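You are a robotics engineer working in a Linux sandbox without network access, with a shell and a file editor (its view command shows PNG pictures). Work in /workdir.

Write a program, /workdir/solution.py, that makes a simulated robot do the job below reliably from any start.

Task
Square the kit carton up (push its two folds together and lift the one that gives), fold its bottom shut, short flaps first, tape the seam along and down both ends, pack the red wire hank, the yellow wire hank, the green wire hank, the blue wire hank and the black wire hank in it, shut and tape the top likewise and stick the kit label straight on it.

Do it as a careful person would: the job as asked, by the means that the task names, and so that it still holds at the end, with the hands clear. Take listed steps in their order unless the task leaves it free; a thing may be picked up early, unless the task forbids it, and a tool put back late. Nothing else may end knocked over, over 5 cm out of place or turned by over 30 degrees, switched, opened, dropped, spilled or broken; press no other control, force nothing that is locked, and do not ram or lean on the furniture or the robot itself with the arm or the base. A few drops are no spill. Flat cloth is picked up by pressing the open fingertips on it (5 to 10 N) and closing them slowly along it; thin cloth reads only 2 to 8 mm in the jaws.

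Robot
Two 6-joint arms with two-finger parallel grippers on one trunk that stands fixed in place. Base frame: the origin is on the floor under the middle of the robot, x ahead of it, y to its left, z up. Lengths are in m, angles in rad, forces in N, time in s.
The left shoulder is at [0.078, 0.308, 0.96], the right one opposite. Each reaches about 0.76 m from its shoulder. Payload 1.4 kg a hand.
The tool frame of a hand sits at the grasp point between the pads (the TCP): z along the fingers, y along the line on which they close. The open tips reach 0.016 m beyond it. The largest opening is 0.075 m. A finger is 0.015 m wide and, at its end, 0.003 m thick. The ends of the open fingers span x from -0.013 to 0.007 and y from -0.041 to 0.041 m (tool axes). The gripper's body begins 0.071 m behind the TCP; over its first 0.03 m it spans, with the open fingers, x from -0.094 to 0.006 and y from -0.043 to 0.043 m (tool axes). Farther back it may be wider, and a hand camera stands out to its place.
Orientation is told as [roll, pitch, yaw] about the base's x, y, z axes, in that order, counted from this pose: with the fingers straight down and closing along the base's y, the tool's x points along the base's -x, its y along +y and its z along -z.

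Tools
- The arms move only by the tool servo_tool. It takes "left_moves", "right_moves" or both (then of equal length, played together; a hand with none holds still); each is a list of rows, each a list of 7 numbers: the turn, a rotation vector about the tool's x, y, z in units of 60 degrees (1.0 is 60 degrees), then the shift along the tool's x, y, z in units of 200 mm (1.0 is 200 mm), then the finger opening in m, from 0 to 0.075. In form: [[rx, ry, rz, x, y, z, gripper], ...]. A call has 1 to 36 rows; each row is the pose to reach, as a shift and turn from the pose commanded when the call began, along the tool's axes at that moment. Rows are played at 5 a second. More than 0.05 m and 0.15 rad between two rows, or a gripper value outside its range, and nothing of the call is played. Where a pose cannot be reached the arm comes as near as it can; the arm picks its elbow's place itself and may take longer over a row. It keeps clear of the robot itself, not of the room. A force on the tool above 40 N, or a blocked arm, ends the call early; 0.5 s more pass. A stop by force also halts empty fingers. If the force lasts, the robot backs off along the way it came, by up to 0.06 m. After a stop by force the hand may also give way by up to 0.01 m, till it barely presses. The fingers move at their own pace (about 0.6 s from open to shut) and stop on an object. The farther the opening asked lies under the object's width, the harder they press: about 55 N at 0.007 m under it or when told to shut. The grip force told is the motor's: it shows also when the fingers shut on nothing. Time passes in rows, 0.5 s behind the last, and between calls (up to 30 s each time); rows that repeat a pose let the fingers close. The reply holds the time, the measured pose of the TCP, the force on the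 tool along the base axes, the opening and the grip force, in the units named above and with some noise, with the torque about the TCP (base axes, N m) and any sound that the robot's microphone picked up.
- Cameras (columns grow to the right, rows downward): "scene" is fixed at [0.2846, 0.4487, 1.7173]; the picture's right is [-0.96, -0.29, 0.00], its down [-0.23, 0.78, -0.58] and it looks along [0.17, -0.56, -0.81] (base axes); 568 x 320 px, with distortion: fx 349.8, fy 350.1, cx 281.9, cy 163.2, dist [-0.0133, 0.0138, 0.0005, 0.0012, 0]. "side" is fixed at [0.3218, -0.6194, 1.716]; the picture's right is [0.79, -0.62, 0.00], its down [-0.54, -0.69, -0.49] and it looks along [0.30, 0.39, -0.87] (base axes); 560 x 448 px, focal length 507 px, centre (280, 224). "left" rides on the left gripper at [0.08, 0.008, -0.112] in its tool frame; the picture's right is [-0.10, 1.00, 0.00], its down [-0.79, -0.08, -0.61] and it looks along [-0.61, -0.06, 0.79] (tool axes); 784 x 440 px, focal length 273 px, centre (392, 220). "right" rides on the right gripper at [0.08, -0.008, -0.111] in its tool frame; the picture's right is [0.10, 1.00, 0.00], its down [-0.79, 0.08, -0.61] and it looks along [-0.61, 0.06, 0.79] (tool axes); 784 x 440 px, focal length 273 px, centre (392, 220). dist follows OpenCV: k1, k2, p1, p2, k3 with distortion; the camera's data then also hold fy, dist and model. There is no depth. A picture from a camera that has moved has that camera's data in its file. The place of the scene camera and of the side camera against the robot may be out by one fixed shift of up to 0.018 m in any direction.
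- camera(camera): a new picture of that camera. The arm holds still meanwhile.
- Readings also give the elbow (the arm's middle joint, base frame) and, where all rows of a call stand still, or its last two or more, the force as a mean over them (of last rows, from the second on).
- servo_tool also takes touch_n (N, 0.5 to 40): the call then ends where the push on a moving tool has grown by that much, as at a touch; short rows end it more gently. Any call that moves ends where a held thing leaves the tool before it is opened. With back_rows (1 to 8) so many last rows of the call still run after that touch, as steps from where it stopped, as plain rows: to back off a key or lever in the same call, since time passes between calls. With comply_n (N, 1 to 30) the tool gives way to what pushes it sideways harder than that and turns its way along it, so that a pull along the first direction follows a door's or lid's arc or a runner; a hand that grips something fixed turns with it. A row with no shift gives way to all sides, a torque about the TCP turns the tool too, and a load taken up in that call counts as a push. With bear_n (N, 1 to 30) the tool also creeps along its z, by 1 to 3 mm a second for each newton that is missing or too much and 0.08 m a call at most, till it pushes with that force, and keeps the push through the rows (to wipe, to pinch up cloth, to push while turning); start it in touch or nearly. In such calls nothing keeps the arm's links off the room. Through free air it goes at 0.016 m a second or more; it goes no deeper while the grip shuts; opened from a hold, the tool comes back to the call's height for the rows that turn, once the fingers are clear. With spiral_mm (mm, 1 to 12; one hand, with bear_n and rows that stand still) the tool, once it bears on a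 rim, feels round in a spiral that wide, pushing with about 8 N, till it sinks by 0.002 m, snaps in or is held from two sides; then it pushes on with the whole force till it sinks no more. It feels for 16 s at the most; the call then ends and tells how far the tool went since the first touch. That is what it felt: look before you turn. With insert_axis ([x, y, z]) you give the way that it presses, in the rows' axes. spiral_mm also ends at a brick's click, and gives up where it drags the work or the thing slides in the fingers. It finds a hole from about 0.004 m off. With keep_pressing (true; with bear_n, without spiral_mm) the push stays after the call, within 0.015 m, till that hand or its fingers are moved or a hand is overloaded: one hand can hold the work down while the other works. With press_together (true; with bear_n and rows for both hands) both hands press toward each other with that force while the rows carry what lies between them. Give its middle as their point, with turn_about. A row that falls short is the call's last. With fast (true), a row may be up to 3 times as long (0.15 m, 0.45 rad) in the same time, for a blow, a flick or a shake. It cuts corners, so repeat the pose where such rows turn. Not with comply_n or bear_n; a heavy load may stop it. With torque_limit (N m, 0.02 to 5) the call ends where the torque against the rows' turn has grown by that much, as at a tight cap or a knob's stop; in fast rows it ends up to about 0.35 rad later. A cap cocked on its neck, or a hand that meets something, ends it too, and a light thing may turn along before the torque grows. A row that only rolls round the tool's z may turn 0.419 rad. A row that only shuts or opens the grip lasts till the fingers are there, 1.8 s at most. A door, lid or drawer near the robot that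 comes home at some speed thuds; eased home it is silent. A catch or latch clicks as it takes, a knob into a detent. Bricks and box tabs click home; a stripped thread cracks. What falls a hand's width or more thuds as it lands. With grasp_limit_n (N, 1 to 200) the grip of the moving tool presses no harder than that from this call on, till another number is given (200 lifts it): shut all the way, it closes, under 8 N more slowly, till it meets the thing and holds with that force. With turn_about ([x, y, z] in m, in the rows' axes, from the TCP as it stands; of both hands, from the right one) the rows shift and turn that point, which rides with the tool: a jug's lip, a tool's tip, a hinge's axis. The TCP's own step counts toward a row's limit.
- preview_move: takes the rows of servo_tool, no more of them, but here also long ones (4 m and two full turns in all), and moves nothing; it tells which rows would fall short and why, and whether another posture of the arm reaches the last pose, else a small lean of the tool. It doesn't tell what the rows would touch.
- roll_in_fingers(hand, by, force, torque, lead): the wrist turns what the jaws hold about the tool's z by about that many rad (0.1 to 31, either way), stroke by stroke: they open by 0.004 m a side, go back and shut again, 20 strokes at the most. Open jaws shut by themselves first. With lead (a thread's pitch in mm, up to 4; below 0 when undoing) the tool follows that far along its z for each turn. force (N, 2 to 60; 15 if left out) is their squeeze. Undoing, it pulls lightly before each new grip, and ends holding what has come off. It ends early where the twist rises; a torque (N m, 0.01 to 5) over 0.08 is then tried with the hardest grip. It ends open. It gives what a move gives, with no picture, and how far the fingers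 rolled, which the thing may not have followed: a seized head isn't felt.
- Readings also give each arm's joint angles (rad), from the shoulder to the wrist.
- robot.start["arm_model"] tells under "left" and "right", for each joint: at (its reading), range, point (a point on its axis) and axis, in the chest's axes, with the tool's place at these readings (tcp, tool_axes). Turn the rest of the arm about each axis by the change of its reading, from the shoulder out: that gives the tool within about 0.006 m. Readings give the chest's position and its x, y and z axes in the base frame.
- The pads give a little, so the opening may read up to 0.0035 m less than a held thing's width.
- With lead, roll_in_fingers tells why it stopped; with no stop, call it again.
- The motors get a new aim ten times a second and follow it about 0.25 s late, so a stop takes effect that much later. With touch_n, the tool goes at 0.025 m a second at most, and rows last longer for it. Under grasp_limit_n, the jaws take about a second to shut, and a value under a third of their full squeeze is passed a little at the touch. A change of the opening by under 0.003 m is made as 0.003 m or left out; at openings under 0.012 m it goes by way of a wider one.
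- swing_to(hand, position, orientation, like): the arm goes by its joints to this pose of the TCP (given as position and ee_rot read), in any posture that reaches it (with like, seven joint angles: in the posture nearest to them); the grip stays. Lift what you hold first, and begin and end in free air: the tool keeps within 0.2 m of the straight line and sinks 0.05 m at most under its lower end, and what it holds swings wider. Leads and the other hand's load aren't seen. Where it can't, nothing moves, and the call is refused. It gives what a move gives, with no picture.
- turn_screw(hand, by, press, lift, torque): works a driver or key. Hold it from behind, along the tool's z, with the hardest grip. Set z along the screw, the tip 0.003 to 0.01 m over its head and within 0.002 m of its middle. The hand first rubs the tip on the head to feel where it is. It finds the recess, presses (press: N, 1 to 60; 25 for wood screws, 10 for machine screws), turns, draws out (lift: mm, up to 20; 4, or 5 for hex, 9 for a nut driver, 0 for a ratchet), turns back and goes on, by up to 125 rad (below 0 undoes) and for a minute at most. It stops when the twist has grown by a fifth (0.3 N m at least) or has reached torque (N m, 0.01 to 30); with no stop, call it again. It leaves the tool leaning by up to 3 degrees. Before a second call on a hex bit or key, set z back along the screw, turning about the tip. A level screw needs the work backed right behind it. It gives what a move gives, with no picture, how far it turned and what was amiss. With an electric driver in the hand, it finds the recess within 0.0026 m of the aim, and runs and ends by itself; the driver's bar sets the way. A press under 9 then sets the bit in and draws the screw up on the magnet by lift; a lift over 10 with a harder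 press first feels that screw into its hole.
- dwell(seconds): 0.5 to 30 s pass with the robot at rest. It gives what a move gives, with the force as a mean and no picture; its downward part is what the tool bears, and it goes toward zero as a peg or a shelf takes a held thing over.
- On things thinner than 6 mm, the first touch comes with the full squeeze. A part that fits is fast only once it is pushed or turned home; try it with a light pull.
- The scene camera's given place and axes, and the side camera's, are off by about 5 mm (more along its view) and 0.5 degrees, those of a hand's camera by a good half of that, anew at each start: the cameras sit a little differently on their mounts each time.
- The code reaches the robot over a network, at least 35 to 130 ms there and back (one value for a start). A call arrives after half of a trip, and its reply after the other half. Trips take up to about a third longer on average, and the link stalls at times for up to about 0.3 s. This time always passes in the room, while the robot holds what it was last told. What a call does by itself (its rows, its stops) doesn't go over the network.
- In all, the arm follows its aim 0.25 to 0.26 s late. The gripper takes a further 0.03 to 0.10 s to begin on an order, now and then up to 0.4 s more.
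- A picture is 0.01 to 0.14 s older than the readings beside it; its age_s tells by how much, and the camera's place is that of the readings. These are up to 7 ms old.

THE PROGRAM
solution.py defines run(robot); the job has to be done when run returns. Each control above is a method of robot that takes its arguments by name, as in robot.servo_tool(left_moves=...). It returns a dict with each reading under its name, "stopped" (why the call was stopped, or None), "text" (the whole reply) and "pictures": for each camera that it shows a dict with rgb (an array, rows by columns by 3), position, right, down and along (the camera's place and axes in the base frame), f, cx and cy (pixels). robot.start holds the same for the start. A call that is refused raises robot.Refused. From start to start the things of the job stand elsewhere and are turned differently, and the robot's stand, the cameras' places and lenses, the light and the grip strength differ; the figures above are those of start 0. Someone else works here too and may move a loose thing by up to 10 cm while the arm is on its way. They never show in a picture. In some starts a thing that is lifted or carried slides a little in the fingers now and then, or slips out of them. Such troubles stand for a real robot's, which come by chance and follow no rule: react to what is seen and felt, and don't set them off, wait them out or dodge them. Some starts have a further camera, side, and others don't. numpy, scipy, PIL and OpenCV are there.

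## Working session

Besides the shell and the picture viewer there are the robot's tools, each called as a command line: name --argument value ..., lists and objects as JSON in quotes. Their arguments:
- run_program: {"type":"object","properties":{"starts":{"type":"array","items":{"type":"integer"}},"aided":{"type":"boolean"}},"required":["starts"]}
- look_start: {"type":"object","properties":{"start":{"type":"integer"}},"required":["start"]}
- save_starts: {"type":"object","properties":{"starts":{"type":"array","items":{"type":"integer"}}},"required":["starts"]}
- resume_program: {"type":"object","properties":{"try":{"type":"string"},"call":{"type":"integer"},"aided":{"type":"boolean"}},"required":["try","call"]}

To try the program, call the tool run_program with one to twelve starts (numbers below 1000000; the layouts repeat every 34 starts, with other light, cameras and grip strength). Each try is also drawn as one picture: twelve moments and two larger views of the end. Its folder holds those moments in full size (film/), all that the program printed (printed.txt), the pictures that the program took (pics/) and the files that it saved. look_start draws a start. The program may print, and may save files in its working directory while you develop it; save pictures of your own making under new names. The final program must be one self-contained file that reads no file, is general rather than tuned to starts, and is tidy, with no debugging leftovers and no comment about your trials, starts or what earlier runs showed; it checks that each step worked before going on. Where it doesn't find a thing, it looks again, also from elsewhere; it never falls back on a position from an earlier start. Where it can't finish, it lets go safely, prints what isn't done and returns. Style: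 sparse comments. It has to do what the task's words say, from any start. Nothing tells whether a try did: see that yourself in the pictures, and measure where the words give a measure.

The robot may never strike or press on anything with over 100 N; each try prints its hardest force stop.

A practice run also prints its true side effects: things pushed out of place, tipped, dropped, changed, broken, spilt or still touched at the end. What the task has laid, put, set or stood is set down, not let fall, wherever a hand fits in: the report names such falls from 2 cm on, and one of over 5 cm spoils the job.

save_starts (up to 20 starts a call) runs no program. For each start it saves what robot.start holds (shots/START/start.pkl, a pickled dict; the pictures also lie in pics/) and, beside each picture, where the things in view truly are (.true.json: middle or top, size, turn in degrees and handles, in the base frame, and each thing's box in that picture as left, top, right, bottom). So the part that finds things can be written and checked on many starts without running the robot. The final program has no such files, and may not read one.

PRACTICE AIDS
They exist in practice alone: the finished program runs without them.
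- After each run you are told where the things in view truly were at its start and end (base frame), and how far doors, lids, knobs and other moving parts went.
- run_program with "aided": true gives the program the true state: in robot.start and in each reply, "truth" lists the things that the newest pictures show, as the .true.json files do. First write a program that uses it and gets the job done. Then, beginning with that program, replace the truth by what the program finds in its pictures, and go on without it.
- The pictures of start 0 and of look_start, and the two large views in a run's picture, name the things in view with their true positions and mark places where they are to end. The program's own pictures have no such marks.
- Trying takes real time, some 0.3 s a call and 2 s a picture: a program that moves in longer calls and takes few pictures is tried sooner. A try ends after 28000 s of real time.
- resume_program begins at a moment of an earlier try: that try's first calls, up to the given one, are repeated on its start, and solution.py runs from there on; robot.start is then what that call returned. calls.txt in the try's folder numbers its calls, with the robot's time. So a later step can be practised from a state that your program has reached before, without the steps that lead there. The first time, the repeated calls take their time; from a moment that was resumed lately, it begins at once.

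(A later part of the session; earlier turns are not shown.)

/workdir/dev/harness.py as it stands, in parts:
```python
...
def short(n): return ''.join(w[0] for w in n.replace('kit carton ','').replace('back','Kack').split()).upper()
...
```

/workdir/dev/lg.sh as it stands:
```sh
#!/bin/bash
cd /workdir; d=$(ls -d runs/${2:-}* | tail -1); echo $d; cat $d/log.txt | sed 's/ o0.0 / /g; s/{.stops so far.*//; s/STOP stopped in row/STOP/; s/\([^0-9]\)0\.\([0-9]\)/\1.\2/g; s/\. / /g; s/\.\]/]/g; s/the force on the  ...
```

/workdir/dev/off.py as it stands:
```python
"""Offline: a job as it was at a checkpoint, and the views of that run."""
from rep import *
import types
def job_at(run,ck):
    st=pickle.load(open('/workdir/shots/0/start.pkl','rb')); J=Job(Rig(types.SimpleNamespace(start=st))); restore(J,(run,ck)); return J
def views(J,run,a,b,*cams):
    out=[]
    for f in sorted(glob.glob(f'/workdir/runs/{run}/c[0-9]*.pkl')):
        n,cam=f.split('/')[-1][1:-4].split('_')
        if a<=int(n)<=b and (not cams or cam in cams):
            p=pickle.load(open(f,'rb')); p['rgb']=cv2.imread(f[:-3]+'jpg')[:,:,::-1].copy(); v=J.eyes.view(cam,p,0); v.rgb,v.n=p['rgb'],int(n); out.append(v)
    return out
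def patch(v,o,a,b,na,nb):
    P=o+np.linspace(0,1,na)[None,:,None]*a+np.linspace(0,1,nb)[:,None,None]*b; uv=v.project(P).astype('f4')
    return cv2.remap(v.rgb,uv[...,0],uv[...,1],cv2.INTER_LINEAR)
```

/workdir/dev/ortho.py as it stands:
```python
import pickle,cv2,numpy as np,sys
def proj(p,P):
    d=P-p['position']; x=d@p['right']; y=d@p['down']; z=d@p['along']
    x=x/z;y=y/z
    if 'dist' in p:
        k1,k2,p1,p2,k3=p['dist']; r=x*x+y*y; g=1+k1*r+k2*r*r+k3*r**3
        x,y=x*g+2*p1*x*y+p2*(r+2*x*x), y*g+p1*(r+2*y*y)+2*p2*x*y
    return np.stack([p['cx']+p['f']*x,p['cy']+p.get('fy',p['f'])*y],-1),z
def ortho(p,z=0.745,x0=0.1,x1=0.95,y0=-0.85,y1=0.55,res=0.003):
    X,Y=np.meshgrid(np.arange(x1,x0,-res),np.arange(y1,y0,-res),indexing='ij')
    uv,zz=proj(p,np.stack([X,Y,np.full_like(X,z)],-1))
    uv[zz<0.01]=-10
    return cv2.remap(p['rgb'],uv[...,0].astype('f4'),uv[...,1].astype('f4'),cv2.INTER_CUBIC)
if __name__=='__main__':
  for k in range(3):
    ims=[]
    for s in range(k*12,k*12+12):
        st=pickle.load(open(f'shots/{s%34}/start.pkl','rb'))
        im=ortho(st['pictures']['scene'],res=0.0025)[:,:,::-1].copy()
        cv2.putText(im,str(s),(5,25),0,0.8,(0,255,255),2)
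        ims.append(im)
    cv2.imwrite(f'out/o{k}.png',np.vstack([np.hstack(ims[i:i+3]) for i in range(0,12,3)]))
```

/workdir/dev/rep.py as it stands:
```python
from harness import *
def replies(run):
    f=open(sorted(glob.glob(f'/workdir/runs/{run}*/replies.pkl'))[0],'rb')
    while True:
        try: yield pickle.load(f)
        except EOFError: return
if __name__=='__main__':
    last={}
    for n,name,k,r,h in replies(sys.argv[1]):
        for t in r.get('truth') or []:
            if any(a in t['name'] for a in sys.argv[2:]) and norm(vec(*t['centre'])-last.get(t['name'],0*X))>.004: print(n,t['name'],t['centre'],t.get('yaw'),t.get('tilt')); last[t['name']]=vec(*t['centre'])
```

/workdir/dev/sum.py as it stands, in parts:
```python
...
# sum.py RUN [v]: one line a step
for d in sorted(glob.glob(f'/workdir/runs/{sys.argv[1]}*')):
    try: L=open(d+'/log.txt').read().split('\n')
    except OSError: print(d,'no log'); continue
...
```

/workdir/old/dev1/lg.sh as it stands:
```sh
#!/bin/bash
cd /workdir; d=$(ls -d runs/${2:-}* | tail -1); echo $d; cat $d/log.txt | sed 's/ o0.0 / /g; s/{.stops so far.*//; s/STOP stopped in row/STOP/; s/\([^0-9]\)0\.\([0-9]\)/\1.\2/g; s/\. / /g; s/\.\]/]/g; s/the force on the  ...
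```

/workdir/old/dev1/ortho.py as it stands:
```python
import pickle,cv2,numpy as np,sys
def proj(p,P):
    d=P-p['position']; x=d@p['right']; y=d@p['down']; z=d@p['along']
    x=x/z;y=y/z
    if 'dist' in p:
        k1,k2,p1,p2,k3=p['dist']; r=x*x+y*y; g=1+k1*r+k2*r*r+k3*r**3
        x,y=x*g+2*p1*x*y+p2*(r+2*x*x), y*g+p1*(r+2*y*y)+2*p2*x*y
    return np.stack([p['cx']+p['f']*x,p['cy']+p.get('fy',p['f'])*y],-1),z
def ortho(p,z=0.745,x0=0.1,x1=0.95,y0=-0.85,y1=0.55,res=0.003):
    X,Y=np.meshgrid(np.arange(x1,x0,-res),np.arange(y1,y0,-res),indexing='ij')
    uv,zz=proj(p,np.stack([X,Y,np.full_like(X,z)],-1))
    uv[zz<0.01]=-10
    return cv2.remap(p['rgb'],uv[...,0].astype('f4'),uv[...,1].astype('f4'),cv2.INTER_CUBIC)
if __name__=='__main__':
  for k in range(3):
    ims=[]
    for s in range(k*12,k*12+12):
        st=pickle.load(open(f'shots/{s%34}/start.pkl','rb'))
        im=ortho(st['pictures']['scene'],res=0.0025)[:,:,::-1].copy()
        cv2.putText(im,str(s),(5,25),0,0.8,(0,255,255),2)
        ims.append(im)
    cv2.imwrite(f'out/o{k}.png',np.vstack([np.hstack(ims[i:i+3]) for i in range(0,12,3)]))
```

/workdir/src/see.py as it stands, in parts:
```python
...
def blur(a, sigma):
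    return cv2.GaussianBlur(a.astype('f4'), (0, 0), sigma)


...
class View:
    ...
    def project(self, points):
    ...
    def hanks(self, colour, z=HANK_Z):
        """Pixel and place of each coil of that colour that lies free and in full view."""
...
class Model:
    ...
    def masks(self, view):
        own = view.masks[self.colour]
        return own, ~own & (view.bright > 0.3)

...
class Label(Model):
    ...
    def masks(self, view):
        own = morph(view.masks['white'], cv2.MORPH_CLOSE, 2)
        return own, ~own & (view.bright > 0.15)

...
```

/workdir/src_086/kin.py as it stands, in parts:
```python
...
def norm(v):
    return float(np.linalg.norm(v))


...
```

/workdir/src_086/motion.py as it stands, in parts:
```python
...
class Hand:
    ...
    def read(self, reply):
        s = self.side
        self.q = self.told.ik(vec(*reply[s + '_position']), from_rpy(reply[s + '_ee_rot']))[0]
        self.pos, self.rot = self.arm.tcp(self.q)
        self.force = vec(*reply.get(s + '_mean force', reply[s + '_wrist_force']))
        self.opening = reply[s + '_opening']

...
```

```bash
cd /workdir && H=400 dev/lg.sh 170 090_start56 | sed -n '/clear_hanks/,$p' | head -30; cd dev; python rep.py 090_start56 hank | tail -8
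```

```text
== clear_hanks
#19 t44.3 fly:93  R[.639 -.075 .862] F[-12 -5 0] e[-2 1 -8][0 1 0]
#20 t46.0 land:306  R[.685 -.057 .782] F[-19 -6 4] e[-4 1 -10][0 1 0]
#21 t48.0 land:309  R[.691 -.054 .772] F[-12 -4 4] e[2 3 2][0 -1 0]
#22 t49.2 land:309  R[.693 -.054 .768] F[-16 -6 5] e[3 4 3][0 -1 0]
#23 t50.5 land:309  R[.692 -.054 .762] F[-14 -5 4] e[3 3 3][0 -1 0]
#24 t51.7 land:309  R[.692 -.054 .758] F[-15 -6 5] e[3 4 3][0 -1 0]
#25 t54.8 draw_in:194  R[.591 -.092 .755] F[10 4 -3] e[-12 -2 -17][-1 3 1]  | C[.533, -.174, .742] yaw-117.0 tilt0
#26 t56.4 draw_in:195  R[.606 -.087 .838] F[-0 -1 -5] e[3 3 6][0 -1 0]
#29 t58.6 fly:93  R[.646 -.068 .861] F[-13 -6 -1] e[-2 -1 -9][0 1 0]
#30 t60.2 land:306  R[.696 -.048 .785] F[-16 -6 3] e[-1 0 -6][0 0 0]
#31 t62.4 land:309  R[.696 -.048 .764] F[-16 -6 5] e[-1 0 -6][0 1 0]
#32 t63.6 land:309  R[.698 -.047 .764] F[-17 -7 5] e[1 1 -1][0 0 0]
#33 t64.9 land:309  R[.699 -.046 .761] F[-16 -5 6] e[2 2 2][0 0 0]
#34 t66.1 land:309  R[.7 -.046 .758] F[-13 -4 6] e[3 2 3][0 -1 1]
#35 t69.1 draw_in:194  R[.602 -.084 .754] F[11 4 -4] e[-9 -3 -17][-1 2 1]  | C[.531, -.175, .742] yaw-117.0 tilt0
#36 t70.8 draw_in:195  R[.614 -.079 .837] F[0 -1 -5] e[3 2 6][0 0 0]
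#39 t73.1 fly:93  R[.654 -.063 .861] F[-14 -6 -1] e[-3 0 -9][0 1 1]
#40 t74.8 land:306  R[.703 -.043 .784] F[-16 -6 4] e[-2 1 -7][0 1 1]
#41 t77.6 land:309  R[.699 -.045 .758] F[-16 -7 4] e[-6 -1 -11][-1 2 0]
#42 t78.9 land:309  R[.703 -.043 .761] F[-8 -3 4] e[-2 1 -3][0 1 1]
#43 t80.1 land:309  R[.708 -.041 .764] F[-8 -4 4] e[3 3 5][0 -1 1]
#44 t81.3 land:309  R[.709 -.041 .761] F[-8 -4 5] e[4 3 6][0 -1 1]
#45 t84.4 draw_in:194  R[.609 -.08 .754] F[12 4 -3] e[-10 -2 -17][-1 2 1]  | C[.528, -.177, .742] yaw-116.0 tilt0
#46 t86.0 draw_in:195  R[.622 -.075 .839] F[-0 -0 -4] e[2 3 8][0 -1 1]
#49 t88.4 fly:93  R[.661 -.064 .861] F[-17 -5 -0] e[-2 -2 -9][0 1 1]
#50 t90.0 land:306  R[.705 -.046 .775] F[-2 0 3] e[-6 -3 -17][-1 2 0]
#51 t92.3 land:309  R[.71 -.044 .766] F[-7 -2 4] e[-2 -1 -4][0 1 0]
#52 t93.5 land:309  R[.709 -.045 .76 ] F[-14 -5 6] e[-2 -1 -4][0 1 0]
#53 t94.7 land:309  R[.712 -.044 .762] F[-16 -5 8] e[1 0 2][0 0 0]  | C[.53, -.176, .742] yaw-117.0 tilt0
93 wire hank [0.426, 0.216, 0.753] -47.0 0
93 wire hank [0.563, 0.128, 0.753] 73.0 0
93 wire hank [0.456, 0.11, 0.753] -6.0 0
94 wire hank [0.506, 0.321, 0.753] -136.0 0
94 wire hank [0.756, -0.033, 0.753] -35.0 0
94 wire hank [0.426, 0.216, 0.753] -47.0 0
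94 wire hank [0.563, 0.128, 0.753] 73.0 0
94 wire hank [0.456, 0.11, 0.753] -6.0 0
```

```bash
cd /workdir && python dev/sheet.py 090_start49 3 0.55 41-60; cd dev; python - <<'E'
from rep import *
for n,name,k,r,h in replies('090_start49'):
    if 40<=n<=66:
        t=[t for t in r.get('truth') or [] if 'hank' in t['name'] and (t['centre'][1]<0 or t['centre'][2]>.77)]
        print(n,name,r.get('left_opening'),r.get('left_grip_force'),[(a['centre'],a.get('yaw'),a.get('tilt')) for a in t], np.round(h['left']['rot'][:,1],2),np.round(h['left']['rot'][:,2],2))
E
```

```text
/workdir/runs/090_start49 6
40 servo_tool 0.0748 0.0 [([0.257, -0.043, 0.753], -42.0, 0)] [0.97 0.26 0.  ] [ 0. -0. -1.]
41 camera None None [([0.257, -0.043, 0.753], -42.0, 0)] [0.97 0.26 0.  ] [ 0. -0. -1.]
42 servo_tool 0.0748 0.1 [([0.257, -0.043, 0.753], -42.0, 0)] [0.97 0.25 0.01] [ 0.01  0.   -1.  ]
43 servo_tool 0.0746 0.0 [([0.261, -0.043, 0.764], -54.0, 54)] [0.97 0.25 0.  ] [ 0.    0.01 -1.  ]
44 servo_tool 0.0214 53.3 [([0.268, -0.042, 0.775], -56.0, 80)] [0.97 0.25 0.06] [ 0.05  0.02 -1.  ]
45 servo_tool 0.0746 0.0 [([0.283, -0.046, 0.753], -20.0, 0)] [0.97 0.25 0.04] [ 0.04  0.01 -1.  ]
46 servo_tool 0.0748 0.1 [([0.281, -0.046, 0.753], -16.0, 0)] [0.97 0.24 0.03] [ 0.03  0.01 -1.  ]
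47 camera None None [([0.281, -0.046, 0.753], -16.0, 0)] [0.97 0.24 0.03] [ 0.03  0.01 -1.  ]
48 servo_tool 0.0748 0.0 [([0.281, -0.046, 0.753], -16.0, 0)] [0.85 0.53 0.03] [ 0.02  0.02 -1.  ]
49 servo_tool 0.0748 0.0 [([0.281, -0.046, 0.753], -16.0, 0)] [0.84 0.54 0.03] [ 0.02  0.02 -1.  ]
50 servo_tool 0.0748 0.1 [([0.281, -0.046, 0.753], -16.0, 0)] [0.85 0.53 0.01] [ 0.  0. -1.]
51 camera None None [([0.281, -0.046, 0.753], -16.0, 0)] [0.85 0.53 0.01] [ 0.  0. -1.]
52 servo_tool 0.0748 0.1 [([0.281, -0.046, 0.753], -16.0, 0)] [0.85 0.53 0.  ] [ 0.  0. -1.]
53 servo_tool 0.0748 0.1 [([0.281, -0.046, 0.753], -16.0, 0)] [0.84 0.54 0.  ] [-0.    0.01 -1.  ]
54 servo_tool 0.0748 0.1 [([0.281, -0.046, 0.753], -16.0, 0)] [ 0.84  0.54 -0.  ] [-0.  0. -1.]
55 servo_tool 0.0748 0.0 [([0.284, -0.042, 0.764], -28.0, 54)] [ 0.85  0.53 -0.  ] [-0.01  0.01 -1.  ]
56 servo_tool 0.0216 54.8 [([0.286, -0.042, 0.775], -35.0, 79)] [0.85 0.53 0.02] [ 0.02  0.02 -1.  ]
57 servo_tool 0.075 0.0 [([0.292, -0.038, 0.754], -2.0, 2)] [ 0.85  0.53 -0.  ] [-0.  0. -1.]
58 servo_tool 0.075 0.1 [([0.293, -0.041, 0.825], -3.0, 2)] [ 0.85  0.53 -0.  ] [-0. -0. -1.]
59 camera None None [([0.293, -0.041, 0.825], -3.0, 2)] [ 0.85  0.53 -0.  ] [-0. -0. -1.]
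60 camera None None [([0.293, -0.04, 0.825], -3.0, 2)] [ 0.85  0.53 -0.  ] [-0. -0. -1.]
61 camera None None [([0.293, -0.04, 0.825], -3.0, 2)] [ 0.85  0.53 -0.  ] [-0. -0. -1.]
62 camera None None [([0.293, -0.04, 0.825], -3.0, 2)] [ 0.85  0.53 -0.  ] [-0. -0. -1.]
63 camera None None [([0.293, -0.041, 0.825], -3.0, 2)] [ 0.85  0.53 -0.  ] [-0. -0. -1.]
64 servo_tool 0.0498 55.1 [([0.32, 0.266, 1.027], 49.0, 26)] [ 0.13  0.99 -0.  ] [ 0.42 -0.06 -0.91]
65 camera None None [([0.32, 0.266, 1.027], 49.0, 26)] [ 0.13  0.99 -0.  ] [ 0.42 -0.06 -0.91]
66 camera None None [([0.321, 0.266, 1.027], 49.0, 26)] [ 0.13  0.99 -0.  ] [ 0.42 -0.06 -0.91]
```

View /workdir/out/a.png

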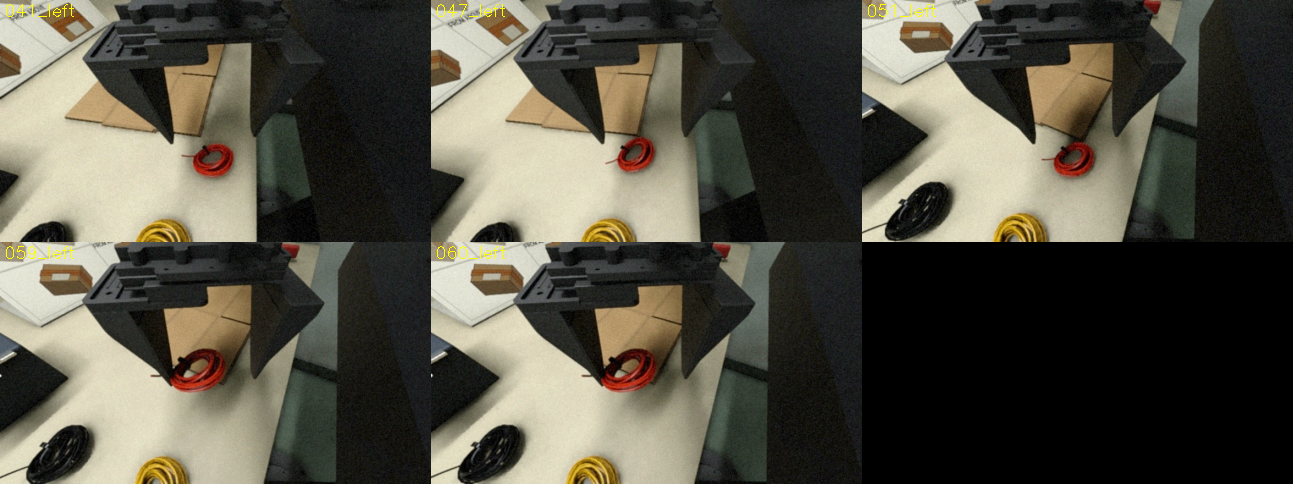

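```bash
cd /workdir && H=900 dev/lg.sh 150 090_start35 | sed -n '/== pack/,$p' | head -42 | tail -31;  H=900 dev/lg.sh 150 090_start59 | sed -n '/== pack/,$p' | head -22
```

```text
#242 t343.8 put_in:762  L[.419 -.084 .943] F[-6 6 -3] o.0529 e[-2 -1 -3][0 1 0]
#243 t348.0 put_in:763  L[.424 -.049 .787] F[10 -12 -2] o.0529 e[0 -1 -4][0 0 -1]
#244 t349.4 put_in:764  L[.424 -.049 .786] F[0 -0 -0] o.0648 e[0 -1 -5][1 0 -1] {'left hand out of reach, approached as far as the arm can': "row 1 (r
#245 t350.1 put_in:764 swing_to L[.424 -.049 .786] F[0 -1 -0] o.0648 e[0 0 0][0 0 0]
#246 t353.1 put_in:765  L[.421 -.082 .948] F[0 2 -4] o.0648 e[0 1 2][0 0 0]
#247 t354.1 shows_in_box:769  L[.42 -.08 .957] F[7 -8 2] o.0749 e[-1 3 -3][1 0 1]
in box red [9, 0, 0, 0, 0]
#249 t359.7 fly:93  L[.458 .169 .959] F[15 -6 4] o.0749 e[-1 0 -1][0 0 0]
#250 t361.7 take_hank:212  L[.456 .171 .829] F[0 -1 2] o.0749 e[-2 1 -2][0 1 0]
#251 t362.9 take_hank:213  L[.457 .171 .828] F[12 -4 -1] o.0749 e[-1 1 -3][0 0 0]
#252 t363.9 take_hank:213  L[.458 .17 .832] F[2 -1 -5] o.0749 e[0 1 1][0 0 0]
#258 t367.2 fly:93  L[.314 .271 1.033] F[3 -3 4] e[-2 3 3][0 0 0] R[.333 -.177 1.004] F[1 -1 4] e[-1 2 1][0 0 0]
#260 t369.6 fly:93  L[.46 .17 .957] F[-14 5 -6] o.0749 e[1 -2 -3][0 1 0]
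#261 t371.7 take_hank:212  L[.457 .17 .828] F[1 0 3] o.0749 e[-3 -1 -3][0 1 0]
#262 t372.6 take_hank:213  L[.458 .171 .828] F[8 -3 -3] o.0749 e[-1 -1 -3][0 0 0]
#263 t373.6 take_hank:213  L[.46 .173 .83 ] F[11 -4 -1] o.0749 e[0 1 -1][0 0 0]
#269 t376.9 fly:93  L[.316 .267 1.03 ] F[4 -2 5] e[0 -1 0][0 0 0] R[.334 -.176 1.003] F[-0 -1 3] e[0 2 0][0 0 0]
#271 t379.4 fly:93  L[.46 .172 .956] F[-14 5 -6] o.0749 e[0 0 -4][0 0 0]
#272 t381.4 take_hank:212  L[.457 .171 .825] F[2 1 3] o.0749 e[-3 0 -6][0 1 0]
#273 t382.3 take_hank:213  L[.457 .171 .827] F[-1 1 -4] o.0749 e[-2 -1 -4][0 0 0]
#274 t383.3 take_hank:213  L[.46 .17 .832] F[-2 0 -5] o.0749 e[0 -1 1][0 0 0]
#277 t385.8 fly:93  L[.449 .169 .959] F[13 -5 3] o.0749 e[-1 -2 -1][0 0 0]
#278 t387.8 take_hank:212  L[.448 .173 .826] F[2 -1 3] o.0749 e[-2 2 -5][0 1 0]
#279 t388.7 take_hank:213  L[.448 .17 .827] F[-2 1 -6] o.0749 e[-2 -1 -4][0 1 0]
#280 t389.7 take_hank:213  L[.45 .17 .831] F[-1 -0 -5] o.0749 e[0 -1 0][0 0 0]
#286 t393.1 fly:93  L[.315 .268 1.031] F[4 -3 5] e[-1 0 1][0 0 0] R[.334 -.177 1.001] F[-2 -2 1] e[0 1 -1][0 0 -1]
#288 t395.5 fly:93  L[.46 .171 .952] F[-13 4 -6] o.0749 e[0 0 -8][0 1 0]
#289 t397.6 take_hank:212  L[.456 .172 .828] F[0 0 2] o.0749 e[-4 2 -3][0 1 0]
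#290 t398.5 take_hank:213  L[.462 .171 .831] F[-12 4 -0] o.0749 e[2 1 0][0 0 0]
#296 t402.1 fly:93  L[.315 .268 1.03 ] F[4 -2 5] e[-1 0 0][0 0 0] R[.334 -.177 1 ] F[-1 -1 2] e[0 2 -2][0 0 0]
#298 t404.5 fly:93  L[.461 .174 .954] F[-13 5 -5] o.0749 e[2 2 -6][0 1 0]
== pack
#227 t327.9 fly:93  R[.243 -.239 1.067] F[1 -2 6] e[-1 0 1][0 0 0]
#228 t330.0 fly:93  L[.413 .117 .956] F[-11 6 -5] o.0749 e[1 0 -4][0 0 0]
#229 t331.8 take_hank:212  L[.411 .118 .829] F[-0 -0 3] o.0749 e[-1 1 -2][0 1 0]
hank moved [ .001 -.002  .001]
#231 t333.2 take_hank:218  L[.412 .117 .789] F[0 1 4] o.0749 e[-1 1 -2][0 0 0]
#232 t334.6 take_hank:220  L[.411 .117 .759] F[1 -0 4] o.0749 e[-2 2 -2][0 0 0]
#233 t336.6 take_hank:221  L[.411 .115 .759] F[0 -0 4] o.0238 e[-2 -1 -2][0 0 0]
#234 t338.1 take_hank:228  L[.41 .115 .757] F[2 -1 3] o.0749 e[-3 -1 -4][0 0 0]
#235 t339.7 take_hank:229  L[.416 .112 .833] F[-1 1 -4] o.0749 e[3 -4 2][0 0 0]
#237 t343.2 fly:93  L[.457 .098 .96 ] F[-15 7 -5] o.0749 e[2 -2 -1][0 0 0]
#238 t344.9 take_hank:212  L[.452 .101 .823] F[2 -2 4] o.0749 e[-2 1 -8][0 1 1]
#239 t345.9 take_hank:213  L[.456 .1 .827] F[-1 0 -5] o.0749 e[1 0 -4][0 0 0]
#240 t346.9 take_hank:213  L[.457 .1 .833] F[10 -5 -2] o.0749 e[2 -1 2][0 0 0]
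hank moved [.004 .005 0   ]
#242 t348.3 take_hank:218  L[.456 .107 .789] F[1 -2 4] o.0749 e[-2 2 -2][0 1 0]
#243 t349.3 take_hank:219  L[.456 .107 .788] F[12 -6 -3] o.0749 e[-2 1 -3][0 0 0]
#244 t350.3 take_hank:219  L[.457 .107 .789] F[-1 -1 -4] o.0749 e[-1 1 -2][0 0 0]
#245 t351.9 take_hank:220  L[.456 .107 .759] F[1 -1 4] o.0749 e[-3 2 -2][0 0 0]
#246 t353.7 take_hank:221  L[.456 .107 .759] F[-0 -1 4] o.0234 e[-2 1 -2][0 0 0]
#247 t355.6 take_hank:228  L[.456 .107 .759] F[-1 -0 1] o.0749 e[-2 1 -2][0 0 0]
#248 t357.2 take_hank:229  L[.463 .104 .834] F[-1 1 -4] o.0749 e[4 -2 3][0 -1 0]
```

```bash
cd /workdir && python - <<'E'
import cv2,numpy as np,glob
fs=['090_start35/c253_left','090_start35/c275_left','090_start59/c230_left','090_start59/c236_left','090_start59/c241_left','090_start35/c248_left']
ims=[cv2.resize(cv2.imread(f'runs/{f}.jpg'),None,fx=.6,fy=.6,interpolation=cv2.INTER_AREA) for f in fs]
cv2.imwrite('out/a.png',np.vstack([np.hstack(ims[:3]),np.hstack(ims[3:])]))
E
cd dev; python - <<'E'
from rep import *
for n,name,k,r,h in replies('090_start59'):
    if 229<=n<=250:
        t=[t for t in r.get('truth') or [] if 'hank' in t['name'] and norm(vec(*t['centre'])-vec(.44,.11,.76))<.05]
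        print(n,name,r.get('left_opening'),[(a['centre'],a.get('yaw'),a.get('tilt')) for a in t], np.round(h['left']['rot'][:,1],2))
print(t)
E
```

```text
229 servo_tool 0.0749 [([0.418, 0.115, 0.753], 180.0, 0)] [0.46 0.89 0.  ]
230 camera None [([0.418, 0.115, 0.753], 180.0, 0)] [0.46 0.89 0.  ]
231 servo_tool 0.0749 [([0.418, 0.115, 0.753], 180.0, 0)] [0.46 0.89 0.  ]
232 servo_tool 0.0749 [([0.413, 0.114, 0.764], 167.0, 51)] [0.46 0.89 0.  ]
233 servo_tool 0.0238 [([0.411, 0.111, 0.768], 167.0, 96)] [ 0.46  0.89 -0.01]
234 servo_tool 0.0749 [([0.454, 0.104, 0.765], -6.0, 90)] [ 0.47  0.89 -0.01]
235 servo_tool 0.0749 [([0.454, 0.104, 0.765], -6.0, 90)] [ 0.47  0.89 -0.  ]
236 camera None [([0.454, 0.104, 0.765], -6.0, 90)] [ 0.47  0.89 -0.  ]
237 servo_tool 0.0749 [([0.454, 0.104, 0.765], -6.0, 90)] [-0.31  0.95 -0.07]
238 servo_tool 0.0749 [([0.454, 0.104, 0.765], -6.0, 90)] [-0.32  0.94 -0.06]
239 servo_tool 0.0749 [([0.454, 0.104, 0.765], -6.0, 90)] [-0.32  0.95 -0.07]
240 servo_tool 0.0749 [([0.454, 0.104, 0.765], -6.0, 90)] [-0.31  0.95 -0.08]
241 camera None [([0.454, 0.104, 0.765], -6.0, 90)] [-0.31  0.95 -0.08]
242 servo_tool 0.0749 [([0.454, 0.104, 0.765], -6.0, 90)] [-0.31  0.95 -0.06]
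243 servo_tool 0.0749 [([0.454, 0.104, 0.765], -6.0, 90)] [-0.32  0.95 -0.07]
244 servo_tool 0.0749 [([0.454, 0.104, 0.765], -6.0, 90)] [-0.31  0.95 -0.07]
245 servo_tool 0.0749 [([0.454, 0.104, 0.765], -6.0, 90)] [-0.31  0.95 -0.07]
246 servo_tool 0.0234 [([0.455, 0.105, 0.765], 32.0, 86)] [-0.31  0.95 -0.07]
247 servo_tool 0.0749 [([0.455, 0.103, 0.765], 17.0, 90)] [-0.31  0.95 -0.07]
248 servo_tool 0.0749 [([0.455, 0.103, 0.765], 17.0, 90)] [-0.31  0.95 -0.08]
249 camera None [([0.455, 0.103, 0.765], 17.0, 90)] [-0.31  0.95 -0.08]
250 camera None [([0.455, 0.103, 0.765], 17.0, 90)] [-0.31  0.95 -0.08]
[{'name': 'wire hank', 'centre': [0.455, 0.103, 0.765], 'size': [0.05, 0.061, 0.026], 'yaw': 17.0, 'tilt': 90, 'foot_top_z': [0.732, 0.797]}]
```

View /workdir/out/a.png

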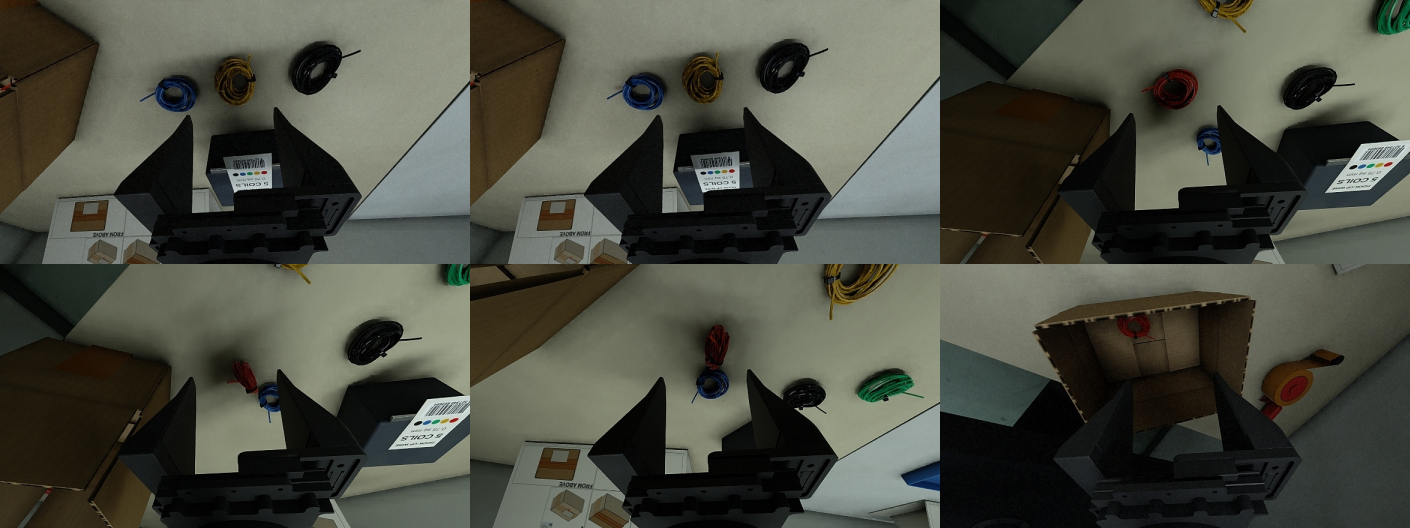

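```bash
cd /workdir/dev && cat > t46.py <<'E'
from off import *
J=job_at('090_start35',228)
v=views(J,'090_start35',253,253)[0]
p=J.eyes.hanks['yellow']; uv=v.project(p).astype(int); print(uv,v.tint)
rgb=blur(v.rgb,.8); logs=np.log(rgb+4); r=logs[...,0]-logs[...,1]-v.tint[0]; b=logs[...,2]-logs[...,1]-v.tint[1]
sl=np.s_[uv[1]-55:uv[1]+55,uv[0]-55:uv[0]+55]
m=b[sl]<-.55; print(np.percentile((r[sl]/-b[sl])[m],[5,25,50,75,95]),np.percentile(b[sl][m],[5,50,95]),np.percentile(v.bright[sl][m],[5,50,95]))
out=np.hstack([v.rgb[sl][...,::-1]*2.,np.dstack([v.masks['yellow'][sl]*255]*3),np.dstack([v.masks['tape'][sl]*255]*3)]).clip(0,255).astype('u1')
cv2.imwrite('../out/a.png',cv2.resize(out,None,fx=3,fy=3,interpolation=cv2.INTER_NEAREST))
E
python t46.py
```

```text
[389 138] [ -0.022  -0.131 117.895]
[0.242 0.316 0.389 0.49  0.722] [-1.204 -0.79  -0.573] [0.097 0.265 0.553]
```

View /workdir/out/a.png

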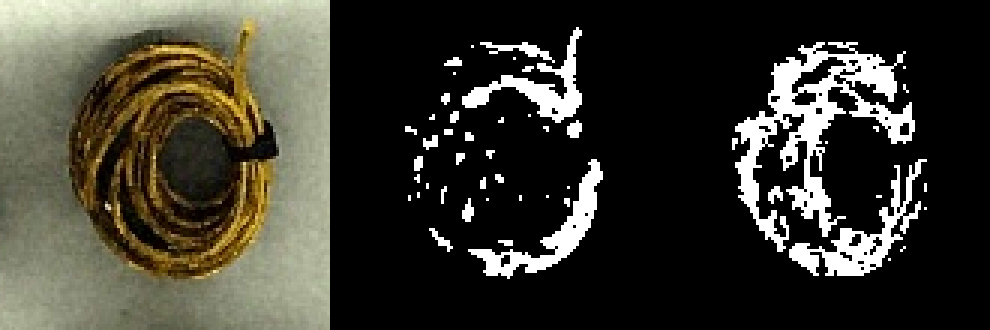

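```bash
cd /workdir && H=900 dev/lg.sh 215 090_start43 | sed -n '/== fold_short/,$p' | sed 's/ o.0[0-9]*//g' | head -64
```

```text
== fold_short
#96 t152.7 fly:93  L[.385 .041 1.042] F[-9 6 -5] e[2 0 -1][0 0 0] R[.386 -.264 1.043] F[9 -2 6] e[2 0 0][0 0 0]
Carton inverted [ .392 -.113] [-90  78  -1  -2  -3  -7] 127 [.02 .02]
#101 t154.4 fold_pair:467  L[.386 .029 1.031] F[2 2 4] e[1 0 -2][0 0 0] R[.385 -.257 1.033] F[6 -4 4] e[1 -1 -1][0 1 0]
#102 t155.8 fold_pair:470  L[.386 .021 .959] F[2 0 3] e[1 1 -4][0 1 1] R[.385 -.249 .964] F[0 -3 4] e[1 -3 0][0 0 0]
#103 t156.8 fold_pair:471  L[.387 .019 .961] F[9 -3 2] e[2 0 -3][0 0 0]
#104 t157.8 fold_pair:471  L[.385 .02 .96 ] F[9 -4 0] e[0 1 -4][0 0 0] R[.384 -.247 .962] F[6 -3 3] e[0 -1 -2][0 0 0]
#105 t159.8 fold_pair:475  L[.39 -.024 .949] F[-8 12 2] e[6 11 -6][2 0 1] R[.385 -.198 .952] F[5 -7 5] e[1 -6 -2][-1 0 -1]  | FBF=-3 LBF=24 RBF=39 C[.318, -.103, .856] yaw-89.0 tilt90
#106 t161.4 fold_pair:475  L[.397 -.045 .929] F[1 6 11] e[12 11 2][1 -1 2] R[.383 -.184 .924] F[-1 -8 11] e[-1 -13 -2][-2 1 -1]  | KBF=-10 LBF=67 LW=86 RBF=79 RW=86 C[.321, -.115, .856] yaw-91.0 tilt90
#107 t163.0 fold_pair:475  L[.389 -.052 .883] F[-8 6 -0] e[4 5 -10][1 0 0] R[.378 -.176 .886] F[-8 -2 1] e[-6 -6 -7][-1 2 0]  | LBF=134 RBF=121 C[.319, -.115, .856] yaw-91.0 tilt90
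#108 t164.6 fold_pair:475  L[.39 -.037 .871] F[-8 4 2] e[5 0 3][-1 0 0] R[.379 -.197 .866] F[0 3 8] e[-5 -7 -1][-1 2 -1]  | FBF=-1 LBF=156 LW=91 RBF=152 RW=91 C[.319, -.119, .856] yaw-90.0 tilt90
#109 t170.1 fold_short:489 dwell L[.39 -.036 .871] F[-7 4 2] e[6 1 3][0 0 0] R[.379 -.198 .866] F[-1 3 7] e[-5 -8 -2][-1 2 -1]  | RBF=154
#110 t173.4 fold_short:490  L[.384 -.054 .973] F[0 -1 -5] e[-1 -1 0][0 0 0] R[.384 -.174 .973] F[1 2 -5] e[0 1 0][0 0 0]  | LBF=93 RBF=91 C[.318, -.116, .856] yaw-88.0 tilt90
#111 t176.5 fly:93  L[.281 .066 1.04 ] F[6 -4 4] e[0 1 -2][0 0 0] R[.245 -.237 1.042] F[3 -3 3] e[-1 0 1][0 0 0]  | FTF=1
Carton inverted [ .389 -.117] [-89  91  86  -2  87  -8] 197 [0   .05]
== fold_long
#116 t180.9 fly:93  L[.362 .15 1.019] F[-1 -2 4] e[2 0 -1][0 -1 0] R[.463 -.118 1.011] F[-10 -4 -7] e[1 -2 -4][0 0 0]
Carton inverted [ .388 -.116] [-88  91  85  -1  86 -11] 151 [0   .08]
#121 t183.0 carry_box:444  R[.459 -.115 .953] F[14 5 4] e[-1 -1 -2][0 1 0]
#122 t185.0 carry_box:445  R[.459 -.114 .954] F[14 4 4] e[0 0 -1][0 0 0]
#123 t189.0 carry_box:446  R[.478 -.221 .96 ] F[-4 -0 -4] e[-2 2 -3][0 1 1]  | KBF=-4 C[.487, -.075, .856] yaw177.0 tilt87
#124 t190.0 carry_box:447  R[.48 -.224 .963] F[-1 1 -4] e[0 -1 0][0 0 0]  | C[.492, -.079, .857] yaw176.0 tilt86
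#125 t190.9 carry_box:448  R[.478 -.225 .957] F[11 4 5] e[-2 -1 2][0 1 0]  | KBF=-2 LW=88 RW=88 C[.493, -.078, .856] yaw176.0 tilt88
#126 t192.5 carry_box:449  R[.482 -.225 .956] F[10 3 4] e[2 -1 1][0 0 0]  | KBF=-5 C[.493, -.081, .856] yaw177.0 tilt90
#127 t193.7 carry_box:450  R[.485 -.224 1.015] F[-10 -2 -5] e[5 -1 0][0 0 0]
Carton inverted [ .485 -.156] [-3 89 85 -7 84 -2] 157 [.01 .04]
#132 t197.3 fly:93  L[.485 -.034 1.029] F[11 -5 5] e[1 0 -18][2 3 0] R[.473 -.28 1.047] F[-13 5 -8] e[1 -1 0][0 0 0]
Carton inverted [ .488 -.156] [-3 90 85 -8 83 -1] 90 [.18 .08]
#137 t199.2 fold_pair:467  L[.493 -.048 1.031] F[7 -3 5] e[6 -4 -6][0 0 0] R[.475 -.269 1.035] F[12 -4 7] e[1 -1 -2][0 0 0]
#138 t200.5 fold_pair:470  L[.488 -.054 .959] F[-12 8 -3] e[1 -1 -8][0 1 0] R[.476 -.261 .966] F[12 -4 2] e[1 -2 -1][0 1 0]
#139 t201.6 fold_pair:471  L[.487 -.052 .958] F[-1 1 -4] e[0 1 -9][1 0 0] R[.475 -.258 .967] F[12 -4 2] e[0 0 0][0 0 0]
#140 t202.6 fold_pair:471  L[.489 -.054 .965] F[2 -1 2] e[2 -1 -2][0 0 0]
#141 t204.6 fold_pair:475  L[.483 -.091 .95 ] F[-2 8 2] e[-2 3 -14][2 2 0] R[.475 -.22 .964] F[9 -9 6] e[-2 -3 -1][0 0 0]  | FBF=22 KBF=16 C[.495, -.08, .856] yaw177.0 tilt90
#142 t206.2 fold_pair:475  L[.487 -.111 .945] F[-12 14 2] e[3 1 -9][1 0 1] R[.477 -.212 .951] F[3 -9 6] e[-1 -12 -4][-2 0 -1]  | FBF=58 FTF=6 KBF=22 KTF=-1 C[.496, -.073, .856] yaw177.0 tilt90
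#143 t208.1 fold_pair:475  L[.486 -.111 .919] F[-11 14 5] e[4 14 -20][3 2 1] R[.48 -.214 .923] F[-0 -10 8] e[1 -27 -15][-5 1 -2]  | FBF=90 FTF=13 KBF=11 C[.496, -.063, .855] yaw177.0 tilt89
#144 t209.7 fold_pair:475  L[.488 -.113 .915] F[9 -0 14] e[5 17 -3][3 1 2]  | FTF=8 C[.499, -.062, .856] yaw176.0 tilt90
#145 t211.3 fold_pair:470  R[.476 -.259 .962] F[-9 2 -4] e[1 -1 -5][0 1 0]  | KBF=8 KTF=3 C[.498, -.072, .856] yaw176.0 tilt90
#146 t212.3 fold_pair:471  R[.474 -.258 .964] F[10 -1 1] e[0 0 -3][0 1 0]
#147 t214.4 fold_pair:475  R[.474 -.212 .965] F[12 -7 5] e[-3 5 0][1 1 0]  | KBF=17
#148 t216.0 fold_pair:475  R[.475 -.212 .948] F[4 -9 6] e[-3 -12 -7][-2 1 -1]  | FTF=1 KBF=21
#149 t217.6 fold_pair:475  R[.477 -.218 .922] F[-0 -9 9] e[-1 -32 -16][-6 2 -3]  | FTF=4 KBF=11 C[.499, -.068, .856] yaw176.0 tilt90
#150 t219.2 fold_pair:470  R[.477 -.261 .967] F[-9 3 -3] e[3 -3 0][0 0 0]  | FTF=1 KBF=8 C[.498, -.071, .856] yaw176.0 tilt90
#151 t220.2 fold_pair:471  R[.475 -.258 .967] F[11 -3 3] e[1 0 0][0 0 0]
#152 t222.2 fold_pair:475  R[.474 -.211 .965] F[10 -8 4] e[-3 6 1][2 1 0]  | KBF=18
#153 t223.7 fold_pair:475  R[.476 -.21 .95 ] F[3 -9 7] e[-2 -11 -5][-2 1 -1]  | KBF=22
#154 t225.3 fold_pair:475  R[.478 -.218 .923] F[0 -10 9] e[0 -31 -15][-6 1 -3]  | FTF=4 KBF=12 KTF=-1 C[.499, -.067, .856] yaw176.0 tilt90
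#155 t228.8 fold_pair:480  L[.488 -.034 1.056] F[7 -5 1] e[-1 -1 10][0 -1 0] R[.474 -.276 1.046] F[-12 4 -7] e[1 2 -1][0 0 1]  | FBF=53 FTF=2 KBF=9 C[.49, -.051, .856] yaw175.0 tilt90
#156 t231.6 fly:93  L[.369 .02 1.03 ] F[3 -1 -1] e[-2 5 -11][1 1 0] R[.336 -.256 1.042] F[5 -1 6] e[1 -2 1][0 0 0]
Carton inverted [ .48  -.125] [173  87  84  53  81   7] 134 [.01 .1 ]
#161 t236.6 fly:93  L[.362 .15 1.019] F[7 -4 3] e[2 0 -1][0 0 0] R[.472 -.198 1.009] F[-10 -6 -7] e[1 -1 -6][0 1 0]
Carton inverted [ .478 -.125] [174  88  80  51  80   7] 160 [0   .09]
#166 t238.7 carry_box:444  R[.469 -.199 .954] F[12 3 4] e[-1 -2 -1][0 0 0]
#167 t240.7 carry_box:445  R[.47 -.199 .954] F[11 3 3] e[0 -2 -1][0 0 0]  | KBF=2 C[.491, -.054, .86] yaw174.0 tilt91
#168 t242.1 carry_box:446  R[.474 -.228 .955] F[4 2 -3] e[-2 -1 -8][0 1 0]  | KBF=5 C[.487, -.078, .867] yaw176.0 tilt94
#169 t243.1 carry_box:447  R[.474 -.228 .961] F[-0 2 -7] e[-1 -1 -2][0 1 0]  | C[.487, -.078, .872] yaw177.0 tilt94
#170 t244.0 carry_box:448  R[.475 -.228 .956] F[10 4 3] e[-1 -1 1][-1 0 0]  | C[.488, -.079, .868] yaw177.0 tilt94
#171 t245.8 carry_box:449  R[.477 -.227 .956] F[10 4 3] e[2 0 1][0 0 0]  | C[.488, -.078, .856] yaw177.0 tilt90
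#172 t247.2 carry_box:450  R[.476 -.227 1.016] F[-11 -0 -6] e[1 0 1][0 0 0]
Carton inverted [ .479 -.16 ] [ 2 84 80 51 80 29] 69 [.04 .21]
#177 t250.6 fly:93  L[.362 .15 1.018] F[4 -3 2] e[2 0 -2][0 0 0] R[.48 -.187 .993] F[-12 -12 -5] e[0 1 -1][0 0 0]
Carton inverted [ .478 -.153] [-4 88 80 42 83 40] 99 [.01 .29]
#182 t254.2 fly:93  L[.351 .025 1.063] F[-6 7 -6] e[1 0 -2][0 0 0] R[.309 -.259 1.067] F[2 4 6] e[0 1 2][0 0 0]
Carton inverted [ .479 -.153] [176  87  86  55  80  12] 167 [0  .1]
#187 t258.9 fly:93  L[.362 .149 1.019] F[7 -4 4] e[2 -1 -1][0 0 0] R[.481 -.187 .989] F[-10 -11 -5] e[1 2 -5][0 0 0]
```

```bash
cd /workdir/dev && cat > t47.py <<'E'
from rep import *
for d in sorted(glob.glob(f'/workdir/runs/{sys.argv[1]}*')):
    run=d.split('/')[-1]; L=open(d+'/log.txt').read().split('\n'); step=''; want={}
    for l in L:
        if l.startswith('=='): step=l
        m=re.match(r'#(\d+) t\S+ fold_pair:(\d+)',l)
        if m and 'fold_long' in step and m[2]==sys.argv[2]: want[int(m[1])]=1
    st={}; o=''; last=0
    for n,name,k,r,h in replies(run):
        for t in r.get('truth') or []:
            if 'now' in t: st[short(t['name'])]=t['now']
        if n in want:
            e='T' if st.get('LTF',0)>45 else 'B'
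            if n!=last+1: o+=f"\n{run[4:]} #{n} {e} W{st['LW']:.0f} S{st['L'+e+'F']:.0f},{st['R'+e+'F']:.0f}:"
            o+=f" {st['F'+e+'F']:.0f}/{st['K'+e+'F']:.0f}"; last=n
    print(o[1:]) if o else 0
E
python t47.py 090 475 | head -60
```

```text
start35 #146 B W87 S94,92: 20/18 51/42 82/69 90/90
start43 #141 B W88 S93,91: 22/16 58/22 90/11 90/10
start43 #147 B W88 S93,91: 90/17 90/21 90/11
start43 #152 B W88 S93,91: 90/18 90/22 90/12
start43 #214 B W87 S93,90: 53/7 55/8 53/9 53/9
start43 #221 B W87 S93,90: 49/9 49/8 49/8 49/8
start43 #228 B W87 S93,90: 49/8 49/8 49/8 49/8
start43 #268 B W87 S93,90: 49/6 51/9 51/9 51/9
start43 #275 B W87 S92,90: 52/8 52/8
start43 #279 B W87 S92,90: 52/8
start46 #148 B W87 S93,93: 22/18 50/40 76/71 90/90
start46 #373 T W89 S91,93: 18/21 42/46 70/71 90/90
start54 #161 B W88 S94,91: 20/19 49/41 76/70 90/90
start54 #390 T W90 S90,94: 22/16 45/42 72/69 91/91
start55 #159 B W87 S95,94: 22/19 48/41 75/71 90/90
start55 #389 T W89 S97,94: 18/22 42/47 71/73 91/91
start59 #139 B W87 S93,90: 21/17 50/36 79/66 90/90
start60 #172 B W87 S94,94: 23/18 48/40 73/72 90/90
start60 #399 T W88 S90,94: 17/21 39/47 69/72 90/90
start64 #124 B W87 S93,93: 21/18 48/39 80/71 90/90
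start64 #348 T W89 S93,93: 20/17 42/41 70/74 90/90
start64 #372 T W89 S93,93: 49/53 58/59 80/79 91/90
start64 #397 T W89 S93,93: 51/53 60/58 82/79 91/91
start66 #197 B W89 S94,93: 23/18 50/36 90/69 90/90
start66 #425 T W90 S91,94: 23/14 49/34 82/68 91/91
```

```bash
cd /workdir && python dev/crop.py 090_start43 0.48 -0.13 0.91 0.15 4 157-165; H=900 dev/lg.sh 215 090_start43 | sed -n '/^#19[0-9]/,/^#222/p' | sed 's/ o.0[0-9]*//g' | tail -14
```

```text
#209 t281.2 fly:93  L[.474 -.024 1.043] F[-6 2 -2] e[-2 3 -4][1 1 0] R[.467 -.273 1.042] F[-10 3 -8] e[1 -1 -5][0 1 0]
#210 t282.2 fold_pair:467  L[.481 -.035 1.03 ] F[-0 0 4] e[2 1 -7][1 0 0] R[.463 -.262 1.037] F[10 -4 5] e[-1 -1 0][0 0 0]
#211 t283.6 fold_pair:470  L[.481 -.044 .96 ] F[1 1 2] e[2 2 -7][0 1 0] R[.464 -.252 .966] F[7 -2 3] e[0 -1 -1][0 1 0]
#212 t284.6 fold_pair:471  L[.48 -.046 .961] F[4 -1 -2] e[1 -1 -6][0 0 0]
#213 t285.5 fold_pair:471  L[.477 -.044 .963] F[10 -4 0] e[-2 1 -4][1 1 0]
#214 t287.6 fold_pair:475  L[.464 -.108 .96 ] F[2 -0 4] e[-12 -22 -5][-2 1 -2] R[.463 -.195 .964] F[10 -2 3] e[-4 15 -1][2 1 1]  | KBF=7 C[.494, -.045, .856] yaw172.0 tilt90
#215 t289.1 fold_pair:475  L[.462 -.118 .933] F[-9 6 0] e[-13 -13 -22][0 3 -2] R[.461 -.182 .95 ] F[0 -3 4] e[-8 9 -4][1 2 1]  | FBF=55 C[.496, -.033, .856] yaw171.0 tilt90
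#216 t290.7 fold_pair:475  R[.459 -.18 .919] F[1 -2 4] e[-11 -1 -19][-1 4 0]  | FBF=53 KBF=9 C[.497, -.027, .856] yaw171.0 tilt90
#217 t292.3 fold_pair:475  R[.456 -.184 .892] F[0 -1 4] e[-13 -10 -26][-3 5 -1]
#218 t294.1 fold_pair:470  L[.473 -.042 .954] F[-2 -1 -4] e[-6 4 -13][1 2 0] R[.465 -.251 .964] F[-1 2 -5] e[1 -1 -3][0 0 0]  | FBF=49 C[.502, .017, .856] yaw168.0 tilt90
#219 t295.1 fold_pair:471  L[.481 -.046 .97 ] F[9 -5 1] e[2 -1 3][0 -1 0] R[.465 -.251 .968] F[10 -2 3] e[0 0 1][0 0 0]
#220 t296.3 fold_pair:471  L[.48 -.047 .968] F[-10 5 -2] e[1 -2 1][0 0 0]
#221 t298.3 fold_pair:475  L[.462 -.107 .963] F[1 0 4] e[-14 -20 -2][-2 2 -2] R[.462 -.195 .965] F[9 -2 1] e[-5 15 0][2 1 1]
#222 t299.9 fold_pair:475  L[.46 -.114 .927] F[-13 10 -3] e[-14 -10 -28][1 3 -1] R[.461 -.182 .948] F[1 -2 4] e[-8 10 -6][1 2 1]  | C[.501, .015, .856] yaw168.0 tilt90
```

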